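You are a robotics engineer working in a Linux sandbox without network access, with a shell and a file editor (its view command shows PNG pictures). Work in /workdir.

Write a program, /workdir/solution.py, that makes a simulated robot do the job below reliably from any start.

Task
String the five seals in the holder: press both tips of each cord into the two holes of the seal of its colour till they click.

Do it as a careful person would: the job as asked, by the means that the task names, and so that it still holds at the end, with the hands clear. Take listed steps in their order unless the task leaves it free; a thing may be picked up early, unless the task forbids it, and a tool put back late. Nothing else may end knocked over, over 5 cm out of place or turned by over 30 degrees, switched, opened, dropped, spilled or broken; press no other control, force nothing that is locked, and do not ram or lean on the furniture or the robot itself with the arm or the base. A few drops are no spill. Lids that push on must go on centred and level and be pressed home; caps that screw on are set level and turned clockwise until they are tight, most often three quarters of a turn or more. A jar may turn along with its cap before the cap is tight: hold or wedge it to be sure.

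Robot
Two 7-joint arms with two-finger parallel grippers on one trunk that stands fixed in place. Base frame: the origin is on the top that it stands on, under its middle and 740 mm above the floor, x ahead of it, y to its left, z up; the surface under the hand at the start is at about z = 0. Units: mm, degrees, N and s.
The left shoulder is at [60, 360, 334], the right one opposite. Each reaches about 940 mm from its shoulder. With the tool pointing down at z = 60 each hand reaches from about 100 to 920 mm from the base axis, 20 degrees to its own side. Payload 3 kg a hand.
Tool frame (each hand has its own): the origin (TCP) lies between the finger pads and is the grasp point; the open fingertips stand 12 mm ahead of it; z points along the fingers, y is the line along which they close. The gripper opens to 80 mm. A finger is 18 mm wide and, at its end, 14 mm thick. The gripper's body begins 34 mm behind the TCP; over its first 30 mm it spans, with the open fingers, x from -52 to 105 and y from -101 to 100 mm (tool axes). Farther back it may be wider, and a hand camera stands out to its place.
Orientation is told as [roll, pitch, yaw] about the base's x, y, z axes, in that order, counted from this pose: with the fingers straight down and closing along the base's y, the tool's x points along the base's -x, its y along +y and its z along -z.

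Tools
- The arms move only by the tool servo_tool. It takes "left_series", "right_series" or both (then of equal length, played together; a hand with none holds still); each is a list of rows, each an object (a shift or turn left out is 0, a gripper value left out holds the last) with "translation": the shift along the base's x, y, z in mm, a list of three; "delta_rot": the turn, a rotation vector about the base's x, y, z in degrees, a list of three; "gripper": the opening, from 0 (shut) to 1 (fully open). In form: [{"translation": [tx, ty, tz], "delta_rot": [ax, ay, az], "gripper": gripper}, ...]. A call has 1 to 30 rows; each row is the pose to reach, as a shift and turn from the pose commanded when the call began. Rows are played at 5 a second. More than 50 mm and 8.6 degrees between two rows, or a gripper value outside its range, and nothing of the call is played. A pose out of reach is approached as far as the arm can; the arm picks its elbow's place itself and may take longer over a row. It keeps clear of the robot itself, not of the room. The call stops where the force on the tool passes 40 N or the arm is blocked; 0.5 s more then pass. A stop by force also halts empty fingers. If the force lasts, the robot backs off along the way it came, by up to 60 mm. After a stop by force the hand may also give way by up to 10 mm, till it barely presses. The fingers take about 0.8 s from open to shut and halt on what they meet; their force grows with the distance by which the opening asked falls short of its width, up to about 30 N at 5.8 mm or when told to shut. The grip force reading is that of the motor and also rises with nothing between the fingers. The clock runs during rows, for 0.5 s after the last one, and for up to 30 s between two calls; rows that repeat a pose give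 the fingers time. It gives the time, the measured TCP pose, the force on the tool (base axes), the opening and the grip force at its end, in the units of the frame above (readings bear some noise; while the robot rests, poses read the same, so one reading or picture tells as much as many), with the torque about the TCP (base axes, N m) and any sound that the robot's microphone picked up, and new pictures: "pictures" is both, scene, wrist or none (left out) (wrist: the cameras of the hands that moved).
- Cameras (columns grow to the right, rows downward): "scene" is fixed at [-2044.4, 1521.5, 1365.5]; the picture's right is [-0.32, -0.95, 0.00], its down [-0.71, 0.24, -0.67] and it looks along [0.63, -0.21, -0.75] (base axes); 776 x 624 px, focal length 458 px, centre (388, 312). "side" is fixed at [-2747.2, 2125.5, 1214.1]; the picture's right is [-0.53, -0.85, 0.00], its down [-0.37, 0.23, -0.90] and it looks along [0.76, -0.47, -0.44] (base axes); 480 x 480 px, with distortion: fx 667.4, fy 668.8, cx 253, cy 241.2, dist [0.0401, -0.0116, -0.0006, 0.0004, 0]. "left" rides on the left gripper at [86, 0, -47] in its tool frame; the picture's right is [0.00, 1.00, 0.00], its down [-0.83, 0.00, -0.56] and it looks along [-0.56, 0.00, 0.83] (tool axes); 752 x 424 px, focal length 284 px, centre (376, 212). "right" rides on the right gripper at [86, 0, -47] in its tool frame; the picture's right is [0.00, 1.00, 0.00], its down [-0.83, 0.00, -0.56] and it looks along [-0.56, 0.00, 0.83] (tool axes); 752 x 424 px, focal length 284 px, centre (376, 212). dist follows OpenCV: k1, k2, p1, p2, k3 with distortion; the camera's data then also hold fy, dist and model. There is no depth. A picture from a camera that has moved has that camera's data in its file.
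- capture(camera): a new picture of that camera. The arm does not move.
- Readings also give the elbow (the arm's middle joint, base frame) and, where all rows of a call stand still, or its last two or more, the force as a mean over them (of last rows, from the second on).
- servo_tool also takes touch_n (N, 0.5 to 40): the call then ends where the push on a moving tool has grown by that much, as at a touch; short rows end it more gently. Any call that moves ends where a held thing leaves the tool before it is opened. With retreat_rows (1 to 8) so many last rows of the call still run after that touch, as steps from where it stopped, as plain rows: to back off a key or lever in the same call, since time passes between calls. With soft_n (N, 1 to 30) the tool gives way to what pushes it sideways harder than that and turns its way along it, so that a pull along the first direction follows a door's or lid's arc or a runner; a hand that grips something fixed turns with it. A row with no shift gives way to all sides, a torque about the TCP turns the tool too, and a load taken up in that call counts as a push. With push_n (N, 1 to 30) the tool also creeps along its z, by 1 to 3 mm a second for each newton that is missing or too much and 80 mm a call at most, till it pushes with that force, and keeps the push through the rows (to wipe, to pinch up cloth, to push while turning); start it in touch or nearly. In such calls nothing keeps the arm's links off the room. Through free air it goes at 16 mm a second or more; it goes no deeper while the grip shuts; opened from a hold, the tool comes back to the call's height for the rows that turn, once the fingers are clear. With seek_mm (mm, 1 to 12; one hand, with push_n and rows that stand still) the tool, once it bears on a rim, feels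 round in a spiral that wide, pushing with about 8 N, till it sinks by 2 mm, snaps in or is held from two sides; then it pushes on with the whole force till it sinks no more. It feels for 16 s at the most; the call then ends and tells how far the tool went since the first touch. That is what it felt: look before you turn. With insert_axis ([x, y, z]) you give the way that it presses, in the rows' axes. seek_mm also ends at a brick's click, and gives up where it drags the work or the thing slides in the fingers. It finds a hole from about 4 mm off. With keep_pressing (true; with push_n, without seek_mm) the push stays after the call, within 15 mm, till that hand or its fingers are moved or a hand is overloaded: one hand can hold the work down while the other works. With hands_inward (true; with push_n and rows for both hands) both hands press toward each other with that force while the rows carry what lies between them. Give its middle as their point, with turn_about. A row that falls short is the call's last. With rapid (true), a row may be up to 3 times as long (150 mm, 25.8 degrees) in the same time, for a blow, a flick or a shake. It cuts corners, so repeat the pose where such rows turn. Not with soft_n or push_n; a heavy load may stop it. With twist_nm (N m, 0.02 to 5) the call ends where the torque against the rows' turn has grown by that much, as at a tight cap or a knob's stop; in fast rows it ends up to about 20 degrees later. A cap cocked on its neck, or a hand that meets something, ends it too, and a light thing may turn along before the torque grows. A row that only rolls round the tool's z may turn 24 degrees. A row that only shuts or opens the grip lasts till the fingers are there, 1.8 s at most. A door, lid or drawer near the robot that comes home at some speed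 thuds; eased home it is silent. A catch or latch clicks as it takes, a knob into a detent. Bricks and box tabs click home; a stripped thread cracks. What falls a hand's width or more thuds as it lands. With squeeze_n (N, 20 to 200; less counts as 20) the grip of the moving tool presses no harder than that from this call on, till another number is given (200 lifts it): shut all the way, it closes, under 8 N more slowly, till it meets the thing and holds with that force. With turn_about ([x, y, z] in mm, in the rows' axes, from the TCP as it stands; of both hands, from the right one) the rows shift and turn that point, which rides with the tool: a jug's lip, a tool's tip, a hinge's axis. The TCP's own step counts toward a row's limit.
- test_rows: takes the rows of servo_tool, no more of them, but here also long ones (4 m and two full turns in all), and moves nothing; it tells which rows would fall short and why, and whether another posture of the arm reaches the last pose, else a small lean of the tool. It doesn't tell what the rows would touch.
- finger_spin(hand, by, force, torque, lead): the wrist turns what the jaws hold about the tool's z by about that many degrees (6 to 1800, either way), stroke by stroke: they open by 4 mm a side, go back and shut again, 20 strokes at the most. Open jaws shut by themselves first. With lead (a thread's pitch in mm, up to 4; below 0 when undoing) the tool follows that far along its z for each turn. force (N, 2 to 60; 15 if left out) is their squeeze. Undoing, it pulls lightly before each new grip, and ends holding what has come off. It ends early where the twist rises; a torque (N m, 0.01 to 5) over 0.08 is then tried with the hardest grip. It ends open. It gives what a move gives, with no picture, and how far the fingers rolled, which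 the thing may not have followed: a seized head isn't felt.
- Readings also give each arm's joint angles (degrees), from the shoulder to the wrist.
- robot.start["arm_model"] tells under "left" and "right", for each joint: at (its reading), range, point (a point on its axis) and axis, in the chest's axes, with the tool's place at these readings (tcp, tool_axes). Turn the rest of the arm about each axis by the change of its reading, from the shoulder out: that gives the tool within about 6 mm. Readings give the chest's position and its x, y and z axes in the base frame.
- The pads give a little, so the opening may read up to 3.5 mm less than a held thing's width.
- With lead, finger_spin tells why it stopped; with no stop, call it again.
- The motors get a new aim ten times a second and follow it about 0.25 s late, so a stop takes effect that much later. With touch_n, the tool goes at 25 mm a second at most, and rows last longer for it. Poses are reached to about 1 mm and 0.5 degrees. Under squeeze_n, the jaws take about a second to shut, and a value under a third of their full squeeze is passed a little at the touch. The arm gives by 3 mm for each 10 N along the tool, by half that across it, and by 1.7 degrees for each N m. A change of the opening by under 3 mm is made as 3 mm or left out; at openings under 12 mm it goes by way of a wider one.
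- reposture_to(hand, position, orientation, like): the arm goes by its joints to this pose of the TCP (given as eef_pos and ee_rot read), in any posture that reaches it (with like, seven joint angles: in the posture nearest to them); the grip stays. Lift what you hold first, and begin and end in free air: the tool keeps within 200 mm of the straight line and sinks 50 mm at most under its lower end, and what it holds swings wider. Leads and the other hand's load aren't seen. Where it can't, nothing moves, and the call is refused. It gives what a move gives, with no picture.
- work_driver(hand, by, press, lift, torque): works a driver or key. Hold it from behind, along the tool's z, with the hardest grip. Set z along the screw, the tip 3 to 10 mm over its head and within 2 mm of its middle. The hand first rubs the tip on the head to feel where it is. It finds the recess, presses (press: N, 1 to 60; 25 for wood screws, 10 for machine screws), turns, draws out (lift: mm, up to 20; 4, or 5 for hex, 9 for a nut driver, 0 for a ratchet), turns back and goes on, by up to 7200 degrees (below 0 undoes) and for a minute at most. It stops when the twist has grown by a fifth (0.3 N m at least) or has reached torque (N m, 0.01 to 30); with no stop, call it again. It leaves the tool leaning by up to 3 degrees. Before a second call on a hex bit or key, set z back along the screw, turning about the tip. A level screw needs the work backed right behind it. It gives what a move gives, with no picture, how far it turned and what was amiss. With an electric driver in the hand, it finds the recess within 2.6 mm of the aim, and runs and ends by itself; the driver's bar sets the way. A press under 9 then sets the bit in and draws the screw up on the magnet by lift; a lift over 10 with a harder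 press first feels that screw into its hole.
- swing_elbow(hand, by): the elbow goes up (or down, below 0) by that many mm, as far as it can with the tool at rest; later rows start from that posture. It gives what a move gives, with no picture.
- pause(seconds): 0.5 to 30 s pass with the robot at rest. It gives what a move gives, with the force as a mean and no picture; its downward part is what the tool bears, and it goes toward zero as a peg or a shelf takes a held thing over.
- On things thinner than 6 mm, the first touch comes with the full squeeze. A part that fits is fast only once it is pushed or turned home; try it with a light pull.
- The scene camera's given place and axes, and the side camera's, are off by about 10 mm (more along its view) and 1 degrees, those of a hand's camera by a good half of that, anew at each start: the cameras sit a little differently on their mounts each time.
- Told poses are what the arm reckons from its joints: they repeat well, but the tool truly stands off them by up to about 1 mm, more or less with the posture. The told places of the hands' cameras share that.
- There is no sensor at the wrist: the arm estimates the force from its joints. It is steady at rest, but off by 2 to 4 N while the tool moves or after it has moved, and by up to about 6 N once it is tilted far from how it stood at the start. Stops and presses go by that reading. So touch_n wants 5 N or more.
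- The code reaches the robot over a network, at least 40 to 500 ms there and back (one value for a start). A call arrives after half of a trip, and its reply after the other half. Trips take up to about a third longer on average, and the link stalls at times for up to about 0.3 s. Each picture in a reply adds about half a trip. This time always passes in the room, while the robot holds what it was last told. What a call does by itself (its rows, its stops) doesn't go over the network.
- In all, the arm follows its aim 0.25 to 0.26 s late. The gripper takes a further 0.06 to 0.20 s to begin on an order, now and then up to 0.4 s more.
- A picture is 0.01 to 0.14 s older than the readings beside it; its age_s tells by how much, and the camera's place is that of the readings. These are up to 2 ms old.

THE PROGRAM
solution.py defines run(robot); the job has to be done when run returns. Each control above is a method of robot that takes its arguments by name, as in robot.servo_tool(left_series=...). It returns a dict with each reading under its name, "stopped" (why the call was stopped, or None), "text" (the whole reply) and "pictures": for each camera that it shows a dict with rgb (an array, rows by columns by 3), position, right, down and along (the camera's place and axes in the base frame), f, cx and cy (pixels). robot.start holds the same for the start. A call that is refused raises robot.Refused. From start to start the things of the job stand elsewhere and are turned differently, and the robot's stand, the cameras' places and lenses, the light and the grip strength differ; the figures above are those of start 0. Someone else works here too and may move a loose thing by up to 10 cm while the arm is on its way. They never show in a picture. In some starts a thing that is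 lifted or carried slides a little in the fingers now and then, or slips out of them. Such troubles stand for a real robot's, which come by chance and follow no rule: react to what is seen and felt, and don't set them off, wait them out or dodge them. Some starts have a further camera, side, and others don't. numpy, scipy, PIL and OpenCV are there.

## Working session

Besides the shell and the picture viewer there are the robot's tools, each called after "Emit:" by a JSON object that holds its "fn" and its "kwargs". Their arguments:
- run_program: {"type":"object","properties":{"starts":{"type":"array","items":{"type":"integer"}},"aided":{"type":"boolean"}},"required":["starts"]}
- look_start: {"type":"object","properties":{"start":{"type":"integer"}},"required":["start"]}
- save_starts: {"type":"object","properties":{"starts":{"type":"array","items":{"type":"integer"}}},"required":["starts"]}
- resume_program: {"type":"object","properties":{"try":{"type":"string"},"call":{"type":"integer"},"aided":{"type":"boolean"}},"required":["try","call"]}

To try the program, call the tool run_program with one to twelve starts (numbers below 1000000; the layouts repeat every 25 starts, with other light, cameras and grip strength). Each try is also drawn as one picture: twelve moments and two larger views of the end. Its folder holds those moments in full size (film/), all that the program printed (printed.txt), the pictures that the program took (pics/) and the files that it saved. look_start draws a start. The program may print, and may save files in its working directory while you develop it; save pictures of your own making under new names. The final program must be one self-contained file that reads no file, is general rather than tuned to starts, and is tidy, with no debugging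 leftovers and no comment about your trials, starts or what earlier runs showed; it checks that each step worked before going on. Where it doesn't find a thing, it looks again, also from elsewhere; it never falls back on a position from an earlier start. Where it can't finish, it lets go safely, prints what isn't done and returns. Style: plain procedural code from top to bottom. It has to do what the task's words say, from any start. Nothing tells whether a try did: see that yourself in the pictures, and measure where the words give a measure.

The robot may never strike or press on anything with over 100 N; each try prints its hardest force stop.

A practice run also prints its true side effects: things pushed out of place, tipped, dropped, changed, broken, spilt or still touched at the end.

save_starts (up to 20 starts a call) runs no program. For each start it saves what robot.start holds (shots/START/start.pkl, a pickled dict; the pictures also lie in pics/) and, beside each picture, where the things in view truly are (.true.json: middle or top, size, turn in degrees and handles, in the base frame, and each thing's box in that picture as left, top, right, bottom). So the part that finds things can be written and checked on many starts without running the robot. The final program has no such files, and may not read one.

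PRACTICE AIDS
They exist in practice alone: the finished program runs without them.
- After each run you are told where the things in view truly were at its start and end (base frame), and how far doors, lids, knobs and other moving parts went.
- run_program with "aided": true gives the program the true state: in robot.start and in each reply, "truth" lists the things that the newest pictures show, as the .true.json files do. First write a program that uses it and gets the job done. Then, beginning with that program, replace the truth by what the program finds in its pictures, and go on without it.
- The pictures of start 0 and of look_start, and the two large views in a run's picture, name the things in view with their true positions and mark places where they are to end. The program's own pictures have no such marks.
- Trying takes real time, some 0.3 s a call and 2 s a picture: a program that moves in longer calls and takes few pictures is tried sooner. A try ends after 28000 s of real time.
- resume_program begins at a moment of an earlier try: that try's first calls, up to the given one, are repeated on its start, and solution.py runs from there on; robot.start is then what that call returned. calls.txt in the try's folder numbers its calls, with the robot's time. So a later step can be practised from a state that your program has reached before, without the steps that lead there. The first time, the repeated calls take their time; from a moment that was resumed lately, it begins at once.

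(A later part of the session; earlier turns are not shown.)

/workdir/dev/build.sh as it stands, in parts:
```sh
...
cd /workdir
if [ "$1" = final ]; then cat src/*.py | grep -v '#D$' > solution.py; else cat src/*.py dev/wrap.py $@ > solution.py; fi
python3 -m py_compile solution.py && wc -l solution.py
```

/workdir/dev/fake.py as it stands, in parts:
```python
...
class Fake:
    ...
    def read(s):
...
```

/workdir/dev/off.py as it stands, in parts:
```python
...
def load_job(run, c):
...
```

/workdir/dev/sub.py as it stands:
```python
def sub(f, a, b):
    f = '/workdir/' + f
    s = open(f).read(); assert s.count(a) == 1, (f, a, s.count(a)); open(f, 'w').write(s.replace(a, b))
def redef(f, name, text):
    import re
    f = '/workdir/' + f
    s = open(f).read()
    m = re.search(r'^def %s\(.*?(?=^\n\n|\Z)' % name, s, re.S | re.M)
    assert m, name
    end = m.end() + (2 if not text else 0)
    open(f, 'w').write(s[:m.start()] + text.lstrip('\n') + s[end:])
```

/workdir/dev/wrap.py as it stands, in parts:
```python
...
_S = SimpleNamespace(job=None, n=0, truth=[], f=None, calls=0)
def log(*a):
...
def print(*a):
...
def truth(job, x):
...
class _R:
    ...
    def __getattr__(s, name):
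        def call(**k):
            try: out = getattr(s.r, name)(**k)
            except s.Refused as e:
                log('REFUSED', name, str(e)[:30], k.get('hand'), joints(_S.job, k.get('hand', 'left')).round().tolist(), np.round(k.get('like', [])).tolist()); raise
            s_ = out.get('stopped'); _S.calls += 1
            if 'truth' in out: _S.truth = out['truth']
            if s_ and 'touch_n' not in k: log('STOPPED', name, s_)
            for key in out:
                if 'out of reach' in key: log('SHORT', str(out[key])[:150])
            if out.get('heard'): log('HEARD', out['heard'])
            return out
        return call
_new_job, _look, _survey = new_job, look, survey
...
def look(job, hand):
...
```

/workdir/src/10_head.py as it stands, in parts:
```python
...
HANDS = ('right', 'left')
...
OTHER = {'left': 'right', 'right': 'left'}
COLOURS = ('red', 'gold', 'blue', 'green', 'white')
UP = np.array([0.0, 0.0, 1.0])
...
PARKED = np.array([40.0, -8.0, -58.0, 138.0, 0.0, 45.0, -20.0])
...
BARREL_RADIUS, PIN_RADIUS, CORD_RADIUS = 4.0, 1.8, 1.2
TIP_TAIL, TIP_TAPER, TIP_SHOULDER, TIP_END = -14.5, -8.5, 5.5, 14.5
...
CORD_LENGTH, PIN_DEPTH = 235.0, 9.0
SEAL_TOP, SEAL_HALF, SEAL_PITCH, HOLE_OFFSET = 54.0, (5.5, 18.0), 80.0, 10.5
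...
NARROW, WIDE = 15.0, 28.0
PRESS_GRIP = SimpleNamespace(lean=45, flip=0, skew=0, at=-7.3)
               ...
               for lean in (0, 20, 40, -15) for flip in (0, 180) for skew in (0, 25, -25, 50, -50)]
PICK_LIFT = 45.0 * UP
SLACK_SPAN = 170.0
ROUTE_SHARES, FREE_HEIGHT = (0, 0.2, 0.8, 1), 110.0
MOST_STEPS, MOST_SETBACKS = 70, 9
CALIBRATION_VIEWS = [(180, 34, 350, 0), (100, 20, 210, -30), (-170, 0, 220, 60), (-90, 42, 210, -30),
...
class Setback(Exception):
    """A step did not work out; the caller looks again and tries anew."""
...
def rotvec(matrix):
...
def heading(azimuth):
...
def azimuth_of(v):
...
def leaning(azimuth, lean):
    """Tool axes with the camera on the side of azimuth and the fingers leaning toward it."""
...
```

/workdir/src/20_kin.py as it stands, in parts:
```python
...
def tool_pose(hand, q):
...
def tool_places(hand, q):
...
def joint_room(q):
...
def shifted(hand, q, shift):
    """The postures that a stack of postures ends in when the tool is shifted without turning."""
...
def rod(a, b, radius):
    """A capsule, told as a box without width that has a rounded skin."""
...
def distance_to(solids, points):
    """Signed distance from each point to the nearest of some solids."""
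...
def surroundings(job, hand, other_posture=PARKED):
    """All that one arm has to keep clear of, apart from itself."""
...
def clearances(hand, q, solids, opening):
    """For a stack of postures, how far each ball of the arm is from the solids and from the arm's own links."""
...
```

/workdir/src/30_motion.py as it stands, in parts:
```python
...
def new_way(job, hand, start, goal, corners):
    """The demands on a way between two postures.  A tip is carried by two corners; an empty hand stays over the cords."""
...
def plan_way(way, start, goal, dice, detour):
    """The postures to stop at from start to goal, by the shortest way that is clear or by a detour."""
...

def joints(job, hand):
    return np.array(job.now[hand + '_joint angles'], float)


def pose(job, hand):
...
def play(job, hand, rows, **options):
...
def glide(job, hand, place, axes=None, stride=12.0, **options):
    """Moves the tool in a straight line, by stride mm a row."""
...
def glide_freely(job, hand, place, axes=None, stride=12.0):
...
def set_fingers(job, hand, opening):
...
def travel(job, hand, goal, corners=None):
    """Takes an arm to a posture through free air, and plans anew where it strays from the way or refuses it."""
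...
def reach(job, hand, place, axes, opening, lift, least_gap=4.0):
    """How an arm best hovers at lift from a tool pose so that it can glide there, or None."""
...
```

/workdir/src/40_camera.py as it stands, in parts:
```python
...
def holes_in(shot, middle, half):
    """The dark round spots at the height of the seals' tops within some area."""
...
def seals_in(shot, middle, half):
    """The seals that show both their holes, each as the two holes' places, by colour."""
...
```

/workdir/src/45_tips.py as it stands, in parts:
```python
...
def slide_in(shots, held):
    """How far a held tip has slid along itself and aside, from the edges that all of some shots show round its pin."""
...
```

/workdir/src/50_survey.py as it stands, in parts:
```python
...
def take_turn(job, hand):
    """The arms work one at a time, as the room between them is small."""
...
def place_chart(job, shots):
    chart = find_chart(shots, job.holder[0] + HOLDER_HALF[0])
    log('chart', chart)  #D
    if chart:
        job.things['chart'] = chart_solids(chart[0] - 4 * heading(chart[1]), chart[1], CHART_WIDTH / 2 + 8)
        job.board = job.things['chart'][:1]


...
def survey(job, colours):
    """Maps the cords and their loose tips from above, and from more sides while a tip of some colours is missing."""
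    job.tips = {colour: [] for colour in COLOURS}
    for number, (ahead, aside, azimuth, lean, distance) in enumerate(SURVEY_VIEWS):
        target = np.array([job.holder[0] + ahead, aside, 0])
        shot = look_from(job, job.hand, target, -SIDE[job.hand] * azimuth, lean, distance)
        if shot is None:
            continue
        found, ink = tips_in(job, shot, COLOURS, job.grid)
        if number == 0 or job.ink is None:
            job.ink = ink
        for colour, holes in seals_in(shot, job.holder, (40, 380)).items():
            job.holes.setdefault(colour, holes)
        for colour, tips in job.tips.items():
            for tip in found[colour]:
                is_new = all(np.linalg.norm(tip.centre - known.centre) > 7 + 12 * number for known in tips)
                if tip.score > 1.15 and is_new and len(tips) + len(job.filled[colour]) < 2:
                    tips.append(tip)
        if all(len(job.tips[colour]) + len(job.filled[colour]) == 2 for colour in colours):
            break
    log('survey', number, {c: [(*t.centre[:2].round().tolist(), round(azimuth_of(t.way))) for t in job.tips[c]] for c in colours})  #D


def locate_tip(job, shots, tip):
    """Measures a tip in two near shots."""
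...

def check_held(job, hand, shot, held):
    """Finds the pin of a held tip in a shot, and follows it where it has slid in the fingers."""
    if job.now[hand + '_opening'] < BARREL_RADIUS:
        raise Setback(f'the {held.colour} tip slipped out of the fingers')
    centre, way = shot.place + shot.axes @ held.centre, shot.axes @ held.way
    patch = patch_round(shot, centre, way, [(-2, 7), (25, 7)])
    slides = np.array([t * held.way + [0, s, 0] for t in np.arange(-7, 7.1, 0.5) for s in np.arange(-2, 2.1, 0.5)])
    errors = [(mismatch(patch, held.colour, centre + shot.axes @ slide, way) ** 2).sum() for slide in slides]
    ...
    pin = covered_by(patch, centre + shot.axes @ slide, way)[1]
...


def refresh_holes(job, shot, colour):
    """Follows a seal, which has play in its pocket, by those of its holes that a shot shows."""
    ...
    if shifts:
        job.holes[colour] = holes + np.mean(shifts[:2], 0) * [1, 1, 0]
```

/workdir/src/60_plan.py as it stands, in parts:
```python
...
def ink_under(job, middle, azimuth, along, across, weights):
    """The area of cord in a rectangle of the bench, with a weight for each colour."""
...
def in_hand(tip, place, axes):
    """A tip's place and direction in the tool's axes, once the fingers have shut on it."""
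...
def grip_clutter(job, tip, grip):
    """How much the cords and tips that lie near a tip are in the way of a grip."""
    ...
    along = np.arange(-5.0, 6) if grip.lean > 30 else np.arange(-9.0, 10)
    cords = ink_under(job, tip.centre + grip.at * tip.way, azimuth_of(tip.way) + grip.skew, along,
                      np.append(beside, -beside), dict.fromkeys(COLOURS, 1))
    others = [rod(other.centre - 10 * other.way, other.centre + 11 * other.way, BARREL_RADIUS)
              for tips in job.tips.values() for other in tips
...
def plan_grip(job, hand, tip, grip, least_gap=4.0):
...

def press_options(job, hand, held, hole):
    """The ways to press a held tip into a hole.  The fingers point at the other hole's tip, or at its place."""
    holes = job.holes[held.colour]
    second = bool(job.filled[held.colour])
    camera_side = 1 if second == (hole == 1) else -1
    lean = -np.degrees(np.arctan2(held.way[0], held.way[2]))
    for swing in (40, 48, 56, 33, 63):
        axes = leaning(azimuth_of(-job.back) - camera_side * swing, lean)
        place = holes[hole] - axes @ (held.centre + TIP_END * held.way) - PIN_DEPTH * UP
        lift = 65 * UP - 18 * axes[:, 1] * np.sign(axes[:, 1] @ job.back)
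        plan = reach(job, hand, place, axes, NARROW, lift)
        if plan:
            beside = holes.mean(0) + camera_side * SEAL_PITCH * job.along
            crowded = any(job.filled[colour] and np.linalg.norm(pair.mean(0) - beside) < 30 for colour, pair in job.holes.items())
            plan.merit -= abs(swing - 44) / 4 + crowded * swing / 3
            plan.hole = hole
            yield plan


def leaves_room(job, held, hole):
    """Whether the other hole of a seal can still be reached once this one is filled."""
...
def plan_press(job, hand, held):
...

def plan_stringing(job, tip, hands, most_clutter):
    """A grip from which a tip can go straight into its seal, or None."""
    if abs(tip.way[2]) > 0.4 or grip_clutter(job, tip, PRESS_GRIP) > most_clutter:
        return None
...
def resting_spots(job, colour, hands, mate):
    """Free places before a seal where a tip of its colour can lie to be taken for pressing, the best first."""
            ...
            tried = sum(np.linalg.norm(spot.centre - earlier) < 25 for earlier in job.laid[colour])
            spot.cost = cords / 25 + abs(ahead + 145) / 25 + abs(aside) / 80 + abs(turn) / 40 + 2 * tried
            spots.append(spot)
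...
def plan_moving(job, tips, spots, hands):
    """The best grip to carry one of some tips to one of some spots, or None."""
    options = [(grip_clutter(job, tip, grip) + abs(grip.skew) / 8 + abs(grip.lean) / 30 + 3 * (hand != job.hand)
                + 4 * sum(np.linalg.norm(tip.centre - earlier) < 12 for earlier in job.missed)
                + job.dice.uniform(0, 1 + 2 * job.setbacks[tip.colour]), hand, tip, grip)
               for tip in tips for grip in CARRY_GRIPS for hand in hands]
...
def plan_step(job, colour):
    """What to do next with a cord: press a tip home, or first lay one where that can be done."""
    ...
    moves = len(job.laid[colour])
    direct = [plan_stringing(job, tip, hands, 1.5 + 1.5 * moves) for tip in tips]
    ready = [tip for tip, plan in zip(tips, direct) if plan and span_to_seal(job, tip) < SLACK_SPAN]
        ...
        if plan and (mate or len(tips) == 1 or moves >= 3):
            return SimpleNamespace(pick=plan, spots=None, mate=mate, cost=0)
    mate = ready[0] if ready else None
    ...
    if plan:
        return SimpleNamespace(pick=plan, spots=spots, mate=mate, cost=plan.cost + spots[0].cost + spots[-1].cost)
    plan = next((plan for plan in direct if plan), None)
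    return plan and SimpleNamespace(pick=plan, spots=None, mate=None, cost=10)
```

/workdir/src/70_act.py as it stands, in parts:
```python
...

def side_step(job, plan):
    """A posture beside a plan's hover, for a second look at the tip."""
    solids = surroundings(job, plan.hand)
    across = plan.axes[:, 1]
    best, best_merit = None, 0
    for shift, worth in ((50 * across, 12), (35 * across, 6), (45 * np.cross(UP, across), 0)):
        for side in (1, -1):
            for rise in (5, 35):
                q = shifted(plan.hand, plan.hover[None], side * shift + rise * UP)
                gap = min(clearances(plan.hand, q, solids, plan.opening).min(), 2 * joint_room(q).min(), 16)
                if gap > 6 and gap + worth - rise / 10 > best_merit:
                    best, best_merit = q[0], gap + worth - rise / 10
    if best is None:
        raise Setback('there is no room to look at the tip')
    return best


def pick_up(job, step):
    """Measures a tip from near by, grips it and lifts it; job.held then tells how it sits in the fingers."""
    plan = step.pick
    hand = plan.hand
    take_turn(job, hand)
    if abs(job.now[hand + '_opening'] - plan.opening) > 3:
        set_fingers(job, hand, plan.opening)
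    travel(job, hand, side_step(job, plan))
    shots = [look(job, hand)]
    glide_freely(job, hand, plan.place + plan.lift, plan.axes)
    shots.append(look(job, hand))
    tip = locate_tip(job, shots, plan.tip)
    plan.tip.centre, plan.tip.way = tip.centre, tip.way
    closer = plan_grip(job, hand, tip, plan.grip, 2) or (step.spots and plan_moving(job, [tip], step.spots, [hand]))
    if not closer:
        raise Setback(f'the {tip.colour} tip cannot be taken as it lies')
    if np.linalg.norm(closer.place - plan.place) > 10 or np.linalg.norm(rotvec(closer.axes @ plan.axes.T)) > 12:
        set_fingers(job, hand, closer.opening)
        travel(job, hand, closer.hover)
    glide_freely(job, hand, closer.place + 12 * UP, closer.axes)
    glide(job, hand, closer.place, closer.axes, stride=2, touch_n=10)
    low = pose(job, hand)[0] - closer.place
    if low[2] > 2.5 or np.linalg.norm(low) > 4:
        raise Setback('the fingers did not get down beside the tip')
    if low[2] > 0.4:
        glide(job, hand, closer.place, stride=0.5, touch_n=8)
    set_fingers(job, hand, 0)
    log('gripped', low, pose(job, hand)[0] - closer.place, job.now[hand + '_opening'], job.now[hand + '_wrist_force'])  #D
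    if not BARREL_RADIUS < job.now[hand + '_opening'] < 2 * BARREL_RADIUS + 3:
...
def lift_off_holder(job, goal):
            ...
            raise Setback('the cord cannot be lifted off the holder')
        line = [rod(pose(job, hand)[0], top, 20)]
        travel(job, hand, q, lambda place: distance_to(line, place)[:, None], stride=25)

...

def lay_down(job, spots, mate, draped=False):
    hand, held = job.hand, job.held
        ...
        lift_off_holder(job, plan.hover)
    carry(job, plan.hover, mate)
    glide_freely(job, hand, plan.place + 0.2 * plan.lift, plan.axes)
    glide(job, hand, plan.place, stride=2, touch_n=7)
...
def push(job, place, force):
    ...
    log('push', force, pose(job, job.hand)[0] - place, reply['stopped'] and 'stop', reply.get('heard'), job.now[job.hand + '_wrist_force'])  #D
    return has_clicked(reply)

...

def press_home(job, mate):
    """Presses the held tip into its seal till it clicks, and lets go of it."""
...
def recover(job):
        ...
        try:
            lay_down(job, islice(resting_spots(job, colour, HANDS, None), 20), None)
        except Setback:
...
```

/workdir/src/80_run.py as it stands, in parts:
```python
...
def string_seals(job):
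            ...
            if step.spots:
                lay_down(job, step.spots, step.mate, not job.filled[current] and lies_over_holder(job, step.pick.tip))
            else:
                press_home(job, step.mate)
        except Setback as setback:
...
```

```bash
cd /workdir && python3 - <<'E'
exec(open('dev/sub.py').read())
A = 'src/70_act.py'
redef(A, 'side_step', '''
def side_step(job, plan):
    """A posture beside a plan's hover, for a second look at the tip."""
    turn, length, rise = np.mgrid[0:360:45, 35:51:15, 5:66:30].reshape(3, -1)
    shifts = length[:, None] * heading(azimuth_of(plan.axes[:, 1]) + turn) + rise[:, None] * UP
    q = shifted(plan.hand, np.tile(plan.hover, (len(shifts), 1)), shifts)
    gap = np.minimum(clearances(plan.hand, q, surroundings(job, plan.hand), plan.opening).min(1), 2 * joint_room(q).min(1))
    best = np.argmax(2 * np.minimum(gap, 16) + length / 3 + 8 * np.abs(np.cos(np.radians(turn))) - rise / 8)
    if gap[best] < 5:
        raise Setback('there is no room to look at the tip')
    return q[best]


def lift_force(job):
    return job.now[job.hand + '_wrist_force'][2]


def bear_down(job, force, floor, step):
    """Lowers the tool step by step till it meets a force or a height, or till it clicks; tells whether it clicked."""
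    for _ in range(25):
        if lift_force(job) > force or pose(job, job.hand)[0][2] < floor:
            break
        reply = play(job, job.hand, [{'translation': [0, 0, -step]}])
        job.trace = getattr(job, 'trace', '') + ' %.1f:%.0f' % (pose(job, job.hand)[0][2] - floor, lift_force(job))  #D
        if was_heard(reply, 'snap', 'click'):
            return True
        if reply['stopped']:
            break
    return False


def grip(job, plan):
    """Sets the fingers down on both sides of a tip and shuts them; job.held then tells how it sits in them."""
    hand, tip = plan.hand, plan.tip
    glide_freely(job, hand, plan.place + 12 * UP, plan.axes)
    if glide(job, hand, plan.place + 2.5 * UP, plan.axes, stride=2, touch_n=9)['stopped']:
        raise Setback('something lies under the fingers')
    touch = lift_force(job) + 3
    bear_down(job, touch, plan.place[2] - 1.8, 1.0)
    high = pose(job, hand)[0][2] - plan.place[2]
    if high > (2.0 if plan.grip is PRESS_GRIP else 3.0):
        raise Setback('something lies under the fingers')
    set_fingers(job, hand, 0)
    log('gripped', '%.1f' % high, pose(job, hand)[0] - plan.place, job.now[hand + '_opening'], vars(job).pop('trace', ''))  #D
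    if not BARREL_RADIUS < job.now[hand + '_opening'] < 2 * BARREL_RADIUS + 3:
        raise Setback(f'the fingers missed the {tip.colour} tip')
    place, axes = pose(job, hand)
    job.held = in_hand(tip, place - min(high, 1.2) * (tip.centre[2] < 2 * BARREL_RADIUS) * UP, axes)
    job.held.grip = plan.grip


def check_grip(job):
    if job.now[job.hand + '_opening'] < BARREL_RADIUS:
        raise Setback(f'the {job.held.colour} tip slipped out of the fingers')
''')
redef(A, 'pick_up', '''
def pick_up(job, step):
    """Measures a tip from near by, grips it and lifts it."""
    plan = step.pick
    hand = plan.hand
    take_turn(job, hand)
    if abs(job.now[hand + '_opening'] - plan.opening) > 3:
        set_fingers(job, hand, plan.opening)
    travel(job, hand, side_step(job, plan))
    shots = [look(job, hand)]
    glide_freely(job, hand, plan.place + plan.lift, plan.axes)
    shots.append(look(job, hand))
    tip = locate_tip(job, shots, plan.tip)
    plan.tip.centre, plan.tip.way = tip.centre, tip.way
    closer = plan_grip(job, hand, tip, plan.grip, 2) or (step.spots and plan_moving(job, [tip], step.spots, [hand]))
    if not closer:
        raise Setback(f'the {tip.colour} tip cannot be taken as it lies')
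    if abs(job.now[hand + '_opening'] - closer.opening) > 3:
        set_fingers(job, hand, closer.opening)
    if np.linalg.norm(closer.place - plan.place) > 10 or np.linalg.norm(rotvec(closer.axes @ plan.axes.T)) > 12:
        travel(job, hand, closer.hover)
    grip(job, closer)
    glide_freely(job, hand, closer.place + closer.lift)
    check_grip(job)
''')
redef(A, 'carry', '''
def carry(job, goal, by_the_seal):
    """Carries the held tip.  The wrist turns before the seal, if asked, where the cord is slack and hangs clear."""
    start, end = tool_places(job.hand, np.array([joints(job, job.hand), goal]))
    corners = (start + np.outer(ROUTE_SHARES[1:3], end - start)) * [1, 1, 0] + CARRY_HEIGHT * UP
    if by_the_seal:
        ahead = 65 if job.filled[job.held.colour] else 90
        corners[:] = job.holes[job.held.colour].mean(0) - ahead * job.back + 85 * UP
    travel(job, job.hand, goal, corners)
    check_grip(job)
''')
sub(A, "travel(job, hand, q, lambda place: distance_to(line, place)[:, None], stride=25)", "travel(job, hand, q, here + np.outer(ROUTE_SHARES[1:3], top - here))")
sub(A, "line = [rod(pose(job, hand)[0], top, 20)]", "here = pose(job, hand)[0]")
sub(A, "def lay_down(job, spots, mate, draped=False):", "def lay_down(job, spots, draped=False):")
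sub(A, "    carry(job, plan.hover, mate)\n    glide_freely(job, hand, plan.place + 0.2", "    carry(job, plan.hover, job.filled[held.colour] and np.abs(plan.hover - joints(job, hand)).max() > 60)\n    glide_freely(job, hand, plan.place + 0.2")
redef(A, 'push', '')
redef(A, 'has_clicked', '''
def enter_hole(job, plan, hole):
    """Feels for a hole with the held tip's pin, and presses the tip in as far as the grip bears; tells whether it clicked."""
    hand, held = job.hand, job.held
    across = plan.axes[:, 1]
    for ahead, aside in PROBES:
        mouth = hole - plan.axes @ (held.centre + TIP_END * held.way) + ahead * np.cross(across, UP) + aside * across
        glide_freely(job, hand, mouth + 3 * UP, plan.axes, stride=6)
        if np.linalg.norm((pose(job, hand)[0] - mouth)[:2]) > 0.6:
            play(job, hand, [{'translation': ((mouth - pose(job, hand)[0]) * [1, 1, 0]).tolist()}])
        look(job, hand)  #D
        log('above', ahead, aside, hole, truth(job, SimpleNamespace(colour=held.colour, centre=hole + 17.5 * UP)), truth(job, held.colour))  #D
        play(job, hand, [{'translation': [0, 0, -depth]} for depth in (1, 2)])
        unloaded = lift_force(job)
        clicked = bear_down(job, unloaded + 12, mouth[2] - 4, 1.5)
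        entered = mouth[2] - pose(job, hand)[0][2] > 2.2
        if entered and not clicked:
            clicked = bear_down(job, unloaded + 28, mouth[2] - PIN_DEPTH - 1.5, 1.5)
        log('pushed', entered, clicked, '%.0f' % unloaded, vars(job).pop('trace', ''))  #D
        if entered or clicked:
            return clicked
        glide(job, hand, mouth + 3 * UP, stride=3)
    glide(job, hand, plan.place + plan.lift)
    raise Setback(f'the {held.colour} tip did not find its hole')


def press_tail(job, plan, hole):
    """Drives home a tip that stands in its hole, with the fingers nearly shut round the cord over it."""
    hand = job.hand
    home = hole + (TIP_SHOULDER - TIP_TAIL) * UP - plan.axes @ [9, 0, 12]
    glide_freely(job, hand, home + (PIN_DEPTH + 3) * UP, plan.axes, stride=5)
    set_fingers(job, hand, 0)
    look(job, hand)  #D
    log('tail', truth(job, SimpleNamespace(colour=plan.colour, centre=hole + 5.5 * UP)), job.now[hand + '_opening'])  #D
    clicked = bear_down(job, lift_force(job) + 30, home[2] - 7, 1.5)
    look(job, hand)  #D
    log('tail', clicked, vars(job).pop('trace', ''), truth(job, SimpleNamespace(colour=plan.colour, centre=hole + 5.5 * UP)), job.now[hand + '_opening'])  #D
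    set_fingers(job, hand, NARROW)
    return clicked
''')
sub(A, "    set_fingers(job, hand, 0)\n    look(job, hand)  #D", "    set_fingers(job, hand, 3.4)\n    look(job, hand)  #D")
redef(A, 'press_home', '''
def press_home(job):
    """Presses the held tip into its seal till it clicks, and lets go of it."""
    hand, held = job.hand, job.held
    check_held(job, [look(job, hand)])
    plan = plan_press(job, hand, held)
    if not plan:
        raise Setback(f'the {held.colour} seal is out of reach')
    log('press', plan.hole, round(azimuth_of(plan.axes[:, 0])), round(plan.merit))  #D
    plan.colour = held.colour  #D
    carry(job, plan.hover, True)
    shots = [look(job, hand)]
    glide_freely(job, hand, plan.place + 34 * UP, plan.axes)
    shots.append(look(job, hand))
    check_held(job, shots)
    refresh_holes(job, shots[0], held.colour)
    hole = job.holes[held.colour][plan.hole]
    clicked = enter_hole(job, plan, hole)
    play(job, hand, [{'translation': [0, 0, rise]} for rise in (-1, -1, 2)])
    set_fingers(job, hand, NARROW)
    job.held = None
    clicked = clicked or press_tail(job, plan, hole)
    if clicked:
        job.filled[held.colour].append(plan.hole)
        job.things['standing tips'].append(rod(hole, hole + 17 * UP, BARREL_RADIUS + 0.5))
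    glide(job, hand, pose(job, hand)[0] - 12 * plan.axes[:, 2] + 14 * UP, stride=6)
    glide_freely(job, hand, plan.place + plan.lift)
    if not clicked:
        raise Setback(f'the {held.colour} tip did not click')
''')
sub(A, "lay_down(job, islice(resting_spots(job, colour, HANDS, None), 20), None)", "lay_down(job, islice(resting_spots(job, colour, HANDS, None), 20))")
sub('src/30_motion.py', "def joints(job, hand):", '''def was_heard(reply, *sounds):
    return any(sound in str(reply.get('heard')) for sound in sounds)


def joints(job, hand):''')
sub('src/10_head.py', "ROUTE_SHARES, FREE_HEIGHT = (0, 0.2, 0.8, 1), 110.0\n", "ROUTE_SHARES, FREE_HEIGHT, CARRY_HEIGHT = (0, 0.2, 0.8, 1), 125.0, 95.0\nPROBES = [(0, 0), (-2, 0), (2, 0), (0, 2), (0, -2), (-4, 0), (4, 0)]\n")
S = 'src/50_survey.py'
redef(S, 'check_held', '''
def check_held(job, shots):
    """Finds the pin of the held tip in some shots, and follows it where it has slid in the fingers."""
    held = job.held
    (along, aside), brass = slide_in(shots, held)
    held.centre = held.centre + along * held.way + [0, aside, 0]
    log('held', along, aside, 'brass %.2f' % brass, truth(job, SimpleNamespace(colour=held.colour, centre=shots[-1].place + shots[-1].axes @ held.centre)))  #D
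    if brass < 0.6:
        raise Setback(f'the {held.colour} tip sits badly in the fingers')
''')
sub(S, "holes + np.mean(shifts[:2], 0) * [1, 1, 0]", "holes + np.mean(shifts[:2], 0) * [0.5, 0.5, 0]")
sub(S, "        for colour, holes in seals_in(shot, job.holder, (40, 380)).items():\n", "        if number == 0: log('open', ' '.join(''.join('oX.-'[(k in job.filled[c]) + 2 * (not any(np.linalg.norm(p - job.holes[c][k]) < 4 for p in holes_in(shot, job.holes[c][k], (10, 10))))] for k in (0, 1)) for c in job.holes))  #D\n        for colour, holes in seals_in(shot, job.holder, (40, 380)).items():\n")
sub(S, "chart[0] - 4 * heading", "chart[0] - 6 * heading")
P = 'src/60_plan.py'
redef(P, 'press_options', '''
def press_options(job, hand, held, hole):
    """The ways to press a held tip into a hole, from behind the holder or from before it.

    The camera is on the side of the hole that is filled last, so that the fingers stay clear of the first tip."""
    holes = job.holes[held.colour]
    camera_side = 1 if bool(job.filled[held.colour]) == (hole == 1) else -1
    beside = holes.mean(0) + camera_side * SEAL_PITCH * job.along
    crowded = any(job.filled[colour] and np.linalg.norm(pair.mean(0) - beside) < 30 for colour, pair in job.holes.items())
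    lean = -np.degrees(np.arctan2(held.way[0], held.way[2]))
    for behind in (1, -1):
        for swing in (40, 48, 56, 33, 63):
            axes = leaning(azimuth_of(behind * job.back) + behind * camera_side * swing, lean)
            place = holes[hole] - axes @ (held.centre + TIP_END * held.way) - PIN_DEPTH * UP
            plan = reach(job, hand, place, axes, NARROW, PRESS_LIFT)
            if plan:
                plan.merit += 2 * behind - abs(swing - 44) / 4 - crowded * swing / 5 - abs(plan.hover[4] - 50) / 30
                plan.hole = hole
                yield plan
''')
sub('src/10_head.py', "PICK_LIFT = 45.0 * UP", "PICK_LIFT, PRESS_LIFT = 45.0 * UP, 62.0 * UP")
sub(P, '''    cords = ink_under(job, tip.centre + grip.at * tip.way, azimuth_of(tip.way) + grip.skew, along,
                      np.append(beside, -beside), dict.fromkeys(COLOURS, 1))
''', '''    middle, azimuth = tip.centre + grip.at * tip.way, azimuth_of(tip.way) + grip.skew
    cords = (ink_under(job, middle, azimuth, along, np.append(beside, -beside), dict.fromkeys(COLOURS, 1))
             + ink_under(job, middle, azimuth, along[along < 5], np.arange(1 - beside[0], beside[0]),
                         {colour: 0.6 for colour in COLOURS if colour != tip.colour}))
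''')
sub(P, '''    if abs(tip.way[2]) > 0.4 or grip_clutter(job, tip, PRESS_GRIP) > most_clutter:''', '''    if abs(tip.way[2]) > 0.4 or grip_clutter(job, tip, PRESS_GRIP) + 2 * misses_at(job, tip) > most_clutter:''')
sub(P, '''def plan_stringing(job, tip''', '''def misses_at(job, tip):
    return sum(np.linalg.norm(tip.centre - earlier) < 8 for earlier in job.missed)


def plan_stringing(job, tip''')
sub(P, "+ 4 * sum(np.linalg.norm(tip.centre - earlier) < 12 for earlier in job.missed)\n                +", "+ 4 * misses_at(job, tip) +")
sub(P, "1.5 + 1.5 * moves", "1 + 0.7 * max(moves - 2, 0)")
sub(P, "spot.cost = cords / 25", "spot.cost = cords / 12")
sub(P, "spots=None, mate=mate, cost=0", "spots=None, cost=0")
sub(P, "spots=spots, mate=mate, cost", "spots=spots, cost")
sub(P, "spots=None, mate=None, cost", "spots=None, cost")
R = 'src/80_run.py'
sub(R, "lay_down(job, step.spots, step.mate, not", "lay_down(job, step.spots, not")
sub(R, "press_home(job, step.mate)", "press_home(job)")
sub('dev/wrap.py', "            return out\n", "            if 'heard' not in out and any(w in out.get('text', '') for w in ('snap', 'pop', 'thud')): log('TEXTHEARD', out['text'][-200:])\n            return out\n")
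sub('dev/wrap.py', "if s_ and 'touch_n' not in k: log('STOPPED', name, s_)", "if s_: log('STOPPED', name, s_[:90])")
E
cat > dev/exp2.py <<'E'

_S.presses = 0
_bear = bear_down
def bear_down(job, force, floor, step):
    if step == 1.5 and job.held and force > 22:
        _S.presses += 1
        if _S.presses % 2: return _bear(job, force - 12, floor + 5, step)
    return _bear(job, force, floor, step)
_tail = press_tail
def press_tail(job, plan, hole):
    ok = _tail(job, plan, hole)
    if _S.presses == 1:
        out = []
        for t in (-20, -18, -16, -14, -12, -10, -8, -5):
            glide(job, job.hand, hole + (TIP_SHOULDER - t) * UP - plan.axes @ [9, 0, 12], stride=5)
            set_fingers(job, job.hand, 0); out.append((t, job.now[job.hand + '_opening'])); set_fingers(job, job.hand, NARROW)
        log('profile', out)
    return ok
MOST_STEPS = 11
E
grep -n "grip(" src/*.py | grep -v "plan_grip\|check_grip" | head; sed -i 's/^def grip(job, plan):/def shut_on(job, plan):/; s/^    grip(job, closer)/    shut_on(job, closer)/' src/70_act.py; dev/build.sh dev/exp2.py
cat > /tmp/a.py <<'E'
exec(open('/workdir/dev/off.py').read())
import time
for run, c, col in (('012_start109', 88, 'gold'), ('013_start110', 153, 'white'), ('013_start114', 237, 'green')):
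    job = load_job(run, c)
    t = time.time(); step = plan_step(job, col); p = step.pick
    held = in_hand(p.tip, p.place, p.axes)
    pr = plan_press(job, p.hand, held)
    print(p.hand, p.grip, azimuth_of(pr.axes[:, 0]), pr.merit, side_step(job, p) - p.hover, time.time() - t)
    job.now[OTHER[p.hand] + '_joint angles'] = PARKED
    corners = np.tile(job.holes[col].mean(0) - 65 * job.back + 85 * UP, (2, 1))
    t = time.time()
    for q in plan_way(new_way(job, p.hand, p.hover, pr.hover, corners), p.hover, pr.hover, job.dice, 0): print('  ', q.round(), tool_pose(p.hand, q)[0].round())
    a = joints(job, 'right')
    for q in plan_way(new_way(job, p.hand, a, p.hover, None), a, p.hover, job.dice, 0): print('  f', q.round(), tool_pose(p.hand, q)[0].round())
    print(time.time() - t)
E
python3 /tmp/a.py
```

```text
src/70_act.py:33:def grip(job, plan):
src/70_act.py:78:    grip(job, closer)
1512 solution.pyTraceback (most recent call last):
  File "/tmp/a.py", line 8, in <module>
    print(p.hand, p.grip, azimuth_of(pr.axes[:, 0]), pr.merit, side_step(job, p) - p.hover, time.time() - t)
                                     ^^^^^^^
AttributeError: 'NoneType' object has no attribute 'axes'
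```

```bash
cd /workdir && sed -i "s/t = time.time(); step = plan_step(job, col); p = step.pick/t = time.time(); step = plan_step(job, col); p = next(p for p in (plan_grip(job, h, tp, PRESS_GRIP) for h in pressing_hands(job, col) for tp in job.tips[col]) if p)/" /tmp/a.py && python3 /tmp/a.py
```

```text
right namespace(lean=45, flip=0, skew=0, at=-7.3) -39.77940169576511 47.74763611604364 [ 1.8  4.   0.4 -8.1 -1.7  1.6  5. ] 1.285614013671875
   [ 49.  16.  12. 133.  53.  53.  -6.] [204. 109. 136.]
   [ 44.  16.  16. 134.  58.  53. -79.] [206. 110. 139.]
   [  41.   17.   17.  133.   60.   49. -120.] [243. 112. 134.]
   [  39.   19.   16.  131.   61.   47. -136.] [279. 113. 131.]
  f [ 18.  39.  62. 123. -44.  54. -35.] [165. 159. 119.]
  f [ 43.  22.  31. 128.  18.  54.   6.] [132. 114. 120.]
  f [ 55.  23.  12. 138.  48.  52.  26.] [126.  53.  60.]
0.10756802558898926
right namespace(lean=45, flip=0, skew=0, at=-7.3) 55.968955773402286 43.63523133965222 [ 2.   2.5  2.2 -6.4  1.4  1.8  4.6] 0.26696228981018066
   [ 57.  -3. -17. 159.  36.  63. -37.] [ 205. -126.  133.]
   [  59.    3.  -11.  149.   16.   74. -116.] [ 206. -130.  139.]
   [  60.    9.   -8.  141.    3.   76. -167.] [ 245. -119.  134.]
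   [  59.   12.   -8.  137.   -2.   76. -184.] [ 277. -110.  131.]
  f [ 95.   4. -38. 156. -78.   2.   8.] [219.  18. 124.]
  f [ 73.  -1. -15. 160.  29.  43.   9.] [186. -82.  99.]
  f [ 67.   7.  -9. 165.  53.  51.   8.] [ 112. -130.   60.]
0.09908175468444824
right namespace(lean=45, flip=0, skew=0, at=-7.3) 40.18579096968454 48.12796135187404 [ 2.3  2.2  3.  -5.9  3.   2.3  4.1] 0.5104000568389893
   [ 66.  -2. -31. 159.  36.  67. -37.] [ 206. -146.  132.]
   [  64.    2.  -22.  152.   19.   74. -113.] [ 207. -150.  139.]
   [  62.    7.  -17.  146.    8.   75. -164.] [ 247. -151.  134.]
   [  60.    9.  -17.  143.    4.   74. -181.] [ 280. -153.  131.]
  f [ 70.   3. -14. 155. -41.  16.  32.] [277.  -0. 122.]
  f [ 75.  -1. -23. 158.  26.  45.  12.] [223. -86. 109.]
  f [ 76.   8. -26. 165.  47.  53.   5.] [ 143. -156.   60.]
0.10773277282714844
```

Emit:
{"fn": "run_program", "kwargs": {"starts": [109,110,114,103], "aided": true}}

```text
start 109: the program ran to its end; ended at 662 s after 531 calls; force stops 0; side effects: seal gold tipped; picture: runs/014_start109/film.png
truly, at the start (base frame, mm): seal chart middle [489.0, -19.0, 89.0], turned -86.0 degrees; box of seals middle [516.0, 600.0, 50.0], turned -85.0 degrees; green cord cone middle [556.0, -470.0, 84.0], turned -90.0 degrees; white seal middle [271.0, -130.0, 31.0], turned -90.0 degrees; green seal middle [271.0, -50.0, 31.0], turned -90.0 degrees
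truly, at the end (base frame, mm): red cord middle [239.0, 205.0, 67.0]; red cord tip middle [271.0, 180.0, 60.0], turned 117.0 degrees; red cord tip middle [271.0, 201.0, 61.0], turned 118.0 degrees; gold cord middle [285.0, 78.0, 20.0]; gold cord tip middle [338.0, 108.0, 4.0], turned -169.0 degrees; blue cord middle [98.0, -157.0, 2.0]; blue cord tip middle [169.0, -151.0, 4.0], turned -102.0 degrees; green cord middle [130.0, 115.0, 2.0]; green cord tip middle [200.0, 127.0, 4.0], turned -97.0 degrees; green cord tip middle [196.0, 88.0, 4.0], turned -97.0 degrees; white cord middle [138.0, 14.0, 2.0]; white cord tip middle [201.0, 44.0, 4.0], turned -85.0 degrees; white cord tip middle [209.0, 13.0, 4.0], turned -67.0 degrees; green cord cone middle [556.0, -470.0, 84.0], turned -90.0 degrees; white cord cone middle [506.0, -590.0, 84.0], turned -90.0 degrees; box of seals middle [516.0, 600.0, 50.0], turned -85.0 degrees
Not strung: gold (2 of 2 tips), blue (2 of 2 tips), green (2 of 2 tips), white (2 of 2 tips)

start 110: the program ran to its end; ended at 773 s after 502 calls; force stops 1, the hardest at 40 N; side effects: none; picture: runs/014_start110/film.png
truly, at the start (base frame, mm): seal chart middle [459.0, -83.0, 89.0], turned -66.0 degrees; box of seals middle [516.0, 600.0, 50.0], turned -85.0 degrees; white seal middle [271.0, -130.0, 31.0], turned -90.0 degrees; green seal middle [271.0, -50.0, 31.0], turned -90.0 degrees; blue seal middle [271.0, 30.0, 31.0], turned -90.0 degrees; gold seal middle [271.0, 110.0, 31.0], turned -90.0 degrees
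truly, at the end (base frame, mm): red cord middle [98.0, -84.0, 2.0]; red cord tip middle [159.0, -45.0, 4.0], turned -73.0 degrees; red cord tip middle [168.0, -82.0, 4.0], turned -70.0 degrees; gold cord middle [85.0, 186.0, 2.0]; gold cord tip middle [150.0, 157.0, 4.0], turned -98.0 degrees; blue cord tip middle [198.0, -173.0, 4.0], turned -79.0 degrees; green cord middle [248.0, -37.0, 47.0]; green cord tip middle [271.0, -39.0, 60.0], turned 122.0 degrees; green cord tip middle [175.0, -33.0, 4.0], turned 93.0 degrees; white cord middle [285.0, -56.0, 38.0]; white cord tip middle [270.0, -119.0, 61.0], turned -152.0 degrees; white cord tip middle [312.0, -25.0, 4.0], turned -71.0 degrees; green cord cone middle [556.0, -470.0, 84.0], turned -90.0 degrees; white cord cone middle [506.0, -590.0, 84.0], turned -90.0 degrees; box of seals middle [516.0, 600.0, 50.0], turned -85.0 degrees
Not strung: red (2 of 2 tips), gold (2 of 2 tips), blue (2 of 2 tips), green (2 of 2 tips), white (2 of 2 tips)

start 114: the program ran to its end; ended at 658 s after 487 calls; force stops 1, the hardest at 40 N; side effects: none; picture: runs/014_start114/film.png
truly, at the start (base frame, mm): red cord middle [113.0, -181.0, 2.0]; gold cord middle [131.0, 181.0, 2.0]; blue cord middle [43.0, -219.0, 2.0]; green cord middle [120.0, 31.0, 2.0]; white cord middle [122.0, -66.0, 2.0]; seal chart middle [537.0, -70.0, 89.0], turned -92.0 degrees; gold seal middle [271.0, 10.0, 31.0], turned -90.0 degrees; blue seal middle [271.0, -70.0, 31.0], turned -90.0 degrees; red seal middle [271.0, 90.0, 31.0], turned -90.0 degrees; green seal middle [271.0, -150.0, 31.0], turned -90.0 degrees; white seal middle [271.0, -230.0, 31.0], turned -90.0 degrees; green cord cone middle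 [556.0, -570.0, 84.0], turned -90.0 degrees; white cord cone middle [506.0, -690.0, 84.0], turned -90.0 degrees
truly, at the end (base frame, mm): red cord middle [254.0, 84.0, 45.0]; red cord tip middle [271.0, 80.0, 60.0], turned -153.0 degrees; gold cord middle [177.0, 43.0, 4.0]; gold cord tip middle [105.0, 53.0, 4.0], turned 90.0 degrees; blue cord middle [191.0, -28.0, 5.0]; blue cord tip middle [238.0, 73.0, 5.0], turned 14.0 degrees; green cord middle [243.0, -134.0, 66.0]; green cord tip middle [272.0, -139.0, 60.0], turned 18.0 degrees; green cord tip middle [271.0, -160.0, 61.0], turned -74.0 degrees; white cord middle [122.0, -66.0, 2.0]; white cord tip middle [188.0, -40.0, 4.0], turned -84.0 degrees; white cord tip middle [192.0, -79.0, 4.0], turned -85.0 degrees; green cord cone middle [556.0, -570.0, 84.0], turned -90.0 degrees; box of seals middle [516.0, 500.0, 50.0], turned -85.0 degrees; white cord cone middle [506.0, -690.0, 84.0], turned -90.0 degrees; white seal middle [271.0, -230.0, 31.0], turned -90.0 degrees
Not strung: gold (2 of 2 tips), blue (2 of 2 tips), white (2 of 2 tips)

start 103: the program ran to its end; ended at 672 s after 537 calls; force stops 0; side effects: none; picture: runs/014_start103/film.png
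truly, at the start (base frame, mm): red cord middle [132.0, -40.0, 2.0]; gold cord middle [47.0, 220.0, 2.0]; blue cord middle [70.0, -163.0, 2.0]; green cord middle [151.0, 143.0, 2.0]; white cord middle [95.0, 63.0, 2.0]; seal chart middle [443.0, 132.0, 89.0], turned -84.0 degrees; red seal middle [271.0, 190.0, 31.0], turned -90.0 degrees; green seal middle [271.0, -50.0, 31.0], turned -90.0 degrees; white seal middle [271.0, -130.0, 31.0], turned -90.0 degrees; gold seal middle [271.0, 110.0, 31.0], turned -90.0 degrees; blue seal middle [271.0, 30.0, 31.0], turned -90.0 degrees; box of seals middle [516.0, 600.0, 50.0], turned -85.0 degrees
truly, at the end (base frame, mm): red cord middle [132.0, -40.0, 2.0]; red cord tip middle [203.0, -34.0, 4.0], turned -101.0 degrees; red cord tip middle [195.0, -72.0, 4.0], turned -101.0 degrees; gold cord middle [251.0, 159.0, 44.0]; gold cord tip middle [271.0, 120.0, 60.0], turned -113.0 degrees; blue cord middle [70.0, -163.0, 2.0]; blue cord tip middle [134.0, -133.0, 4.0], turned -81.0 degrees; green cord middle [244.0, -33.0, 65.0]; green cord tip middle [271.0, -39.0, 62.0], turned 110.0 degrees; white cord middle [253.0, -114.0, 60.0]; white cord tip middle [271.0, -120.0, 60.0], turned -26.0 degrees; white cord tip middle [271.0, -141.0, 61.0], turned -27.0 degrees; green cord cone middle [556.0, -470.0, 84.0], turned -90.0 degrees; white cord cone middle [506.0, -590.0, 84.0], turned -90.0 degrees; box of seals middle [516.0, 600.0, 50.0], turned -85.0 degrees; seal chart middle [443.0, 132.0, 89.0], turned -84.0 degrees
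Not strung: red (2 of 2 tips), gold (2 of 2 tips), blue (2 of 2 tips), green (1 of 2 tips)
```

```bash
cd /workdir && for s in 109 110 114 103; do echo == $s; grep -E "pushed|tail (T|F)[ra]|profile|PRINT|STOPPED|REFUSED|HEARD [^s]|TEXT|NOWAY|SHORT|detour|[0-9] press " runs/014_start$s/log.txt | cut -c6-210 | sed 's/Trying again//; s/the force on the tool passed its limit//'; done
```

```text
== 109
c130 press 1 -40 48
c150 pushed True False 0  3.5:3 2.7:4 1.8:7 1.7:10 0.6:12 1.6:15 1.1:18
c170 tail False  14.5:0 12.9:0 10.7:0 10.4:3 10.4:6 10.1:11 10.0:14 10.2:17 10.0:21 9.4:24 9.3:28 8.2:32 T-me [1.2 1.5 2.6] yaw -153.0 tilt 6 3.4
c195 profile [(-20, 6.8), (-18, 0.4), (-16, 0.4), (-14, 0.4), (-12, 6.1), (-10, 6.5), (-8, 6.5), (-5, 6.8)]
c197 PRINT : the gold tip did not click.
c245 press 1 -40 48
c266 pushed True False 0  3.8:1 1.7:1 0.7:1 -1.3:1 4.2:2 2.2:1 1.1:2 -0.6:1
c287 tail False  17.9:0 16.3:1 14.9:1 13.8:1 11.7:1 10.2:1 8.6:2 7.6:1 5.6:1 4.2:2 3.0:2 1.6:2 -0.5:2 T-me [-7.8  7.5  1.6] yaw 152.0 tilt 9 3.4
c290 PRINT : the gold tip did not click.
c291 HEARD thud
c320 PRINT : the fingers missed the gold tip.
c355 STOPPED servo_tool stopped in row 6 (right hand): the force on the tool changed by as much as was asked; the 
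c426 press 1 -40 48
c446 pushed True False 1  3.2:2 2.0:4 1.5:5 0.4:7 0.1:8 -1.5:11
c466 tail True  17.9:0 16.5:0 14.4:0 13.3:0 11.6:1 10.5:1 9.5:2 9.3:6 9.0:10 8.1:12 7.9:13 4.5:12 T-me [0.5 0.4 0.6] yaw 118.0 tilt 3 4.6
c499 press 0 -40 48
c522 pushed True True 0  3.8:1 3.2:3 2.3:4 1.8:8 1.1:9 0.6:11 -0.3:14 6.0:16 5.3:18 1.9:15
c531 PRINT Not strung: gold (2 of 2 tips), blue (2 of 2 tips), green (2 of 2 tips), white (2 of 2 tips)
== 110
c127 press 1 -40 48
c147 pushed True False -0  3.5:-0 2.7:2 1.6:3 0.7:5 -0.3:8 0.1:12 -1.5:10
c169 tail False  17.8:-0 16.0:0 14.5:1 13.8:2 11.9:2 10.7:2 8.6:1 8.4:3 7.8:9 6.9:10 6.7:15 6.7:20 6.6:27 6.6:31 T-me [-0.5  0.7  0.6] yaw -151.0 tilt 0 3.4
c194 profile [(-20, 0.0), (-18, 0.0), (-16, 0.0), (-14, 0.0), (-12, 0.0), (-10, 6.8), (-8, 6.5), (-5, 6.5)]
c196 PRINT : the white tip did not click.
c261 press 1 -40 48
c288 pushed True False 3  4.5:2 3.7:3 2.8:3 1.7:7 1.6:12 1.5:19 7.8:22 6.6:24 5.9:28 5.3:29 3.5:27 1.7:27 1.5:33
c291 PRINT : the hand fell short of its aim.
c294 HEARD thud
c312 PRINT : the white tip is not where it was seen.
c340 STOPPED servo_tool stopped in row 1 (right hand):  at 40 N (the reading
c382 STOPPED servo_tool stopped in row 6 (right hand): the force on the tool changed by as much as was asked; the 
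c449 press 1 -40 48
c469 pushed True False 0  3.8:1 2.5:2 1.7:5 0.9:8 0.5:10 -0.6:13 -0.5:13
c493 tail False  17.9:-2 16.2:-2 15.2:-2 13.3:-2 12.2:-2 10.5:-2 8.9:-1 6.9:0 5.9:-2 6.0:2 6.2:9 5.8:11 4.7:13 4.7:19 4.7:26 4.7:30 T-me [ 0.7 -0.5  0.6] yaw 122.0 tilt 1 4.2
c496 PRINT : the green tip did not click.
c502 PRINT Not strung: red (2 of 2 tips), gold (2 of 2 tips), blue (2 of 2 tips), green (2 of 2 tips), white (2 of 2 tips)
== 114
c80 STOPPED servo_tool stopped in row 1 (right hand):  at 40 N (the reading
c139 press 1 -40 48
c160 pushed True False -3  3.5:-2 2.9:-1 1.2:3 0.9:4 -0.0:7 0.6:9 0.3:10 -1.4:10
c177 tail True  16.4:-1 15.0:0 13.9:2 13.2:2 11.4:4 9.9:2 8.8:5 8.6:8 8.3:11 T-me [ 0.2 -0.6  1.5] yaw -152.0 tilt 1 3.4
c202 profile [(-20, 0.0), (-18, 0.0), (-16, 0.0), (-14, 0.0), (-12, 0.0), (-10, 6.5), (-8, 6.5), (-5, 6.6)]
c234 press 0 -40 48
c256 pushed True True -2  3.4:-1 2.5:1 1.7:2 0.7:6 0.0:7 -0.2:8 5.8:11 4.8:13 2.1:10
c278 detour 1 [41.0, 19.0, 26.0, 148.0, -29.0, 17.0, 93.0] [88.0, 14.0, -30.0, 158.0, -147.0, -13.0, 26.0]
c280 REFUSED reposture_to it found no way there; nothing right [54.0, 2.0, 5.0, 165.0, -68.0, 1.0, 67.0] [78.0, 6.0, -27.0, 162.0, -128.0, -10.0, 35.0]
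c308 REFUSED reposture_to it found no way there; nothing right [31.0, 2.0, 22.0, 163.0, -108.0, -2.0, -90.0] [50.0, 15.0, -5.0, 156.0, -148.0, -24.0, -164.0]
c338 press 0 40 48
c358 pushed True False -1  3.3:1 2.2:4 1.7:5 1.1:10 0.4:12 1.5:14 0.3:18
c378 tail True  16.0:-2 14.1:-2 12.9:-3 11.3:-3 10.7:1 10.5:5 10.2:9 9.7:14 8.7:14 8.2:18 8.1:22 1.5:7 T-me [-0.1  0.5  1.5] yaw -73.0 tilt 2 7.0
c401 press 1 40 48
c424 pushed True True -0  3.9:1 2.7:3 2.0:4 1.5:7 0.8:11 0.5:12 -0.4:15 5.4:18 3.2:15 1.4:16
c485 PRINT Not strung: gold (2 of 2 tips), blue (2 of 2 tips), white (2 of 2 tips)
== 103
c84 STOPPED servo_tool stopped in row 6 (right hand): the force on the tool changed by as much as was asked; the 
c107 press 0 40 48
c128 pushed True False 1  4.1:1 2.6:1 1.9:4 1.6:7 0.3:10 -0.2:12 0.5:15 -1.9:13
c148 tail True  16.4:-0 14.2:1 13.1:1 11.7:2 10.2:1 8.5:1 7.2:1 6.3:2 4.7:3 4.4:8 4.2:12 1.8:13 T-me [3.1 1.8 1.4] yaw -28.0 tilt 8 4.6
c173 profile [(-20, 1.0), (-18, 0.3), (-16, 0.8), (-14, 0.3), (-12, 0.3), (-10, 6.6), (-8, 6.6), (-5, 6.9)]
c195 press 1 40 48
c216 pushed True True 2  3.2:1 2.2:4 1.2:7 0.3:9 -0.5:9 4.1:11 3.7:10 1.5:11
c269 press 1 -40 48
c290 pushed True False 2  3.7:4 2.1:5 1.6:7 1.2:10 0.4:12 0.2:12 -0.9:14 -1.2:13
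c311 tail False  15.5:0 13.6:2 13.3:4 12.5:6 11.9:9 10.9:10 9.6:12 8.8:12 7.9:15 3.7:6 3.6:8 3.4:13 -0.1:7 T-me [ 3.  -2.   0.4] yaw -105.0 tilt 9 3.7
c314 PRINT : the gold tip did not click.
c335 press 1 -40 48
c358 pushed True False 11  8.3:12 7.4:16 5.9:15 5.7:18 5.4:21 0.3:17 -0.1:14 1.3:17 -3.4:10
c361 PRINT : the hand fell short of its aim.
c435 press 0 40 48
c458 pushed True True 0  4.0:3 2.6:4 2.1:7 1.3:10 0.6:12 0.4:14 5.9:16 5.4:19 4.4:20 1.7:17
c483 press 1 40 48
c504 pushed True False 1  3.8:2 3.1:3 2.1:5 0.7:9 0.6:11 -0.1:12 0.6:15 -0.5:16
c529 tail False  15.5:0 13.4:1 12.4:2 10.9:0 9.6:2 7.8:2 7.1:3 5.7:3 5.5:7 5.2:13 2.4:10 1.0:12 1.0:15 0.9:22 0.5:25 0.3:30 0.3:34 T-me [3.6 2.7 2.4] yaw 111.0 tilt 10 3.5
c532 PRINT : the green tip did not click.
c537 PRINT Not strung: red (2 of 2 tips), gold (2 of 2 tips), blue (2 of 2 tips), green (1 of 2 tips)
```

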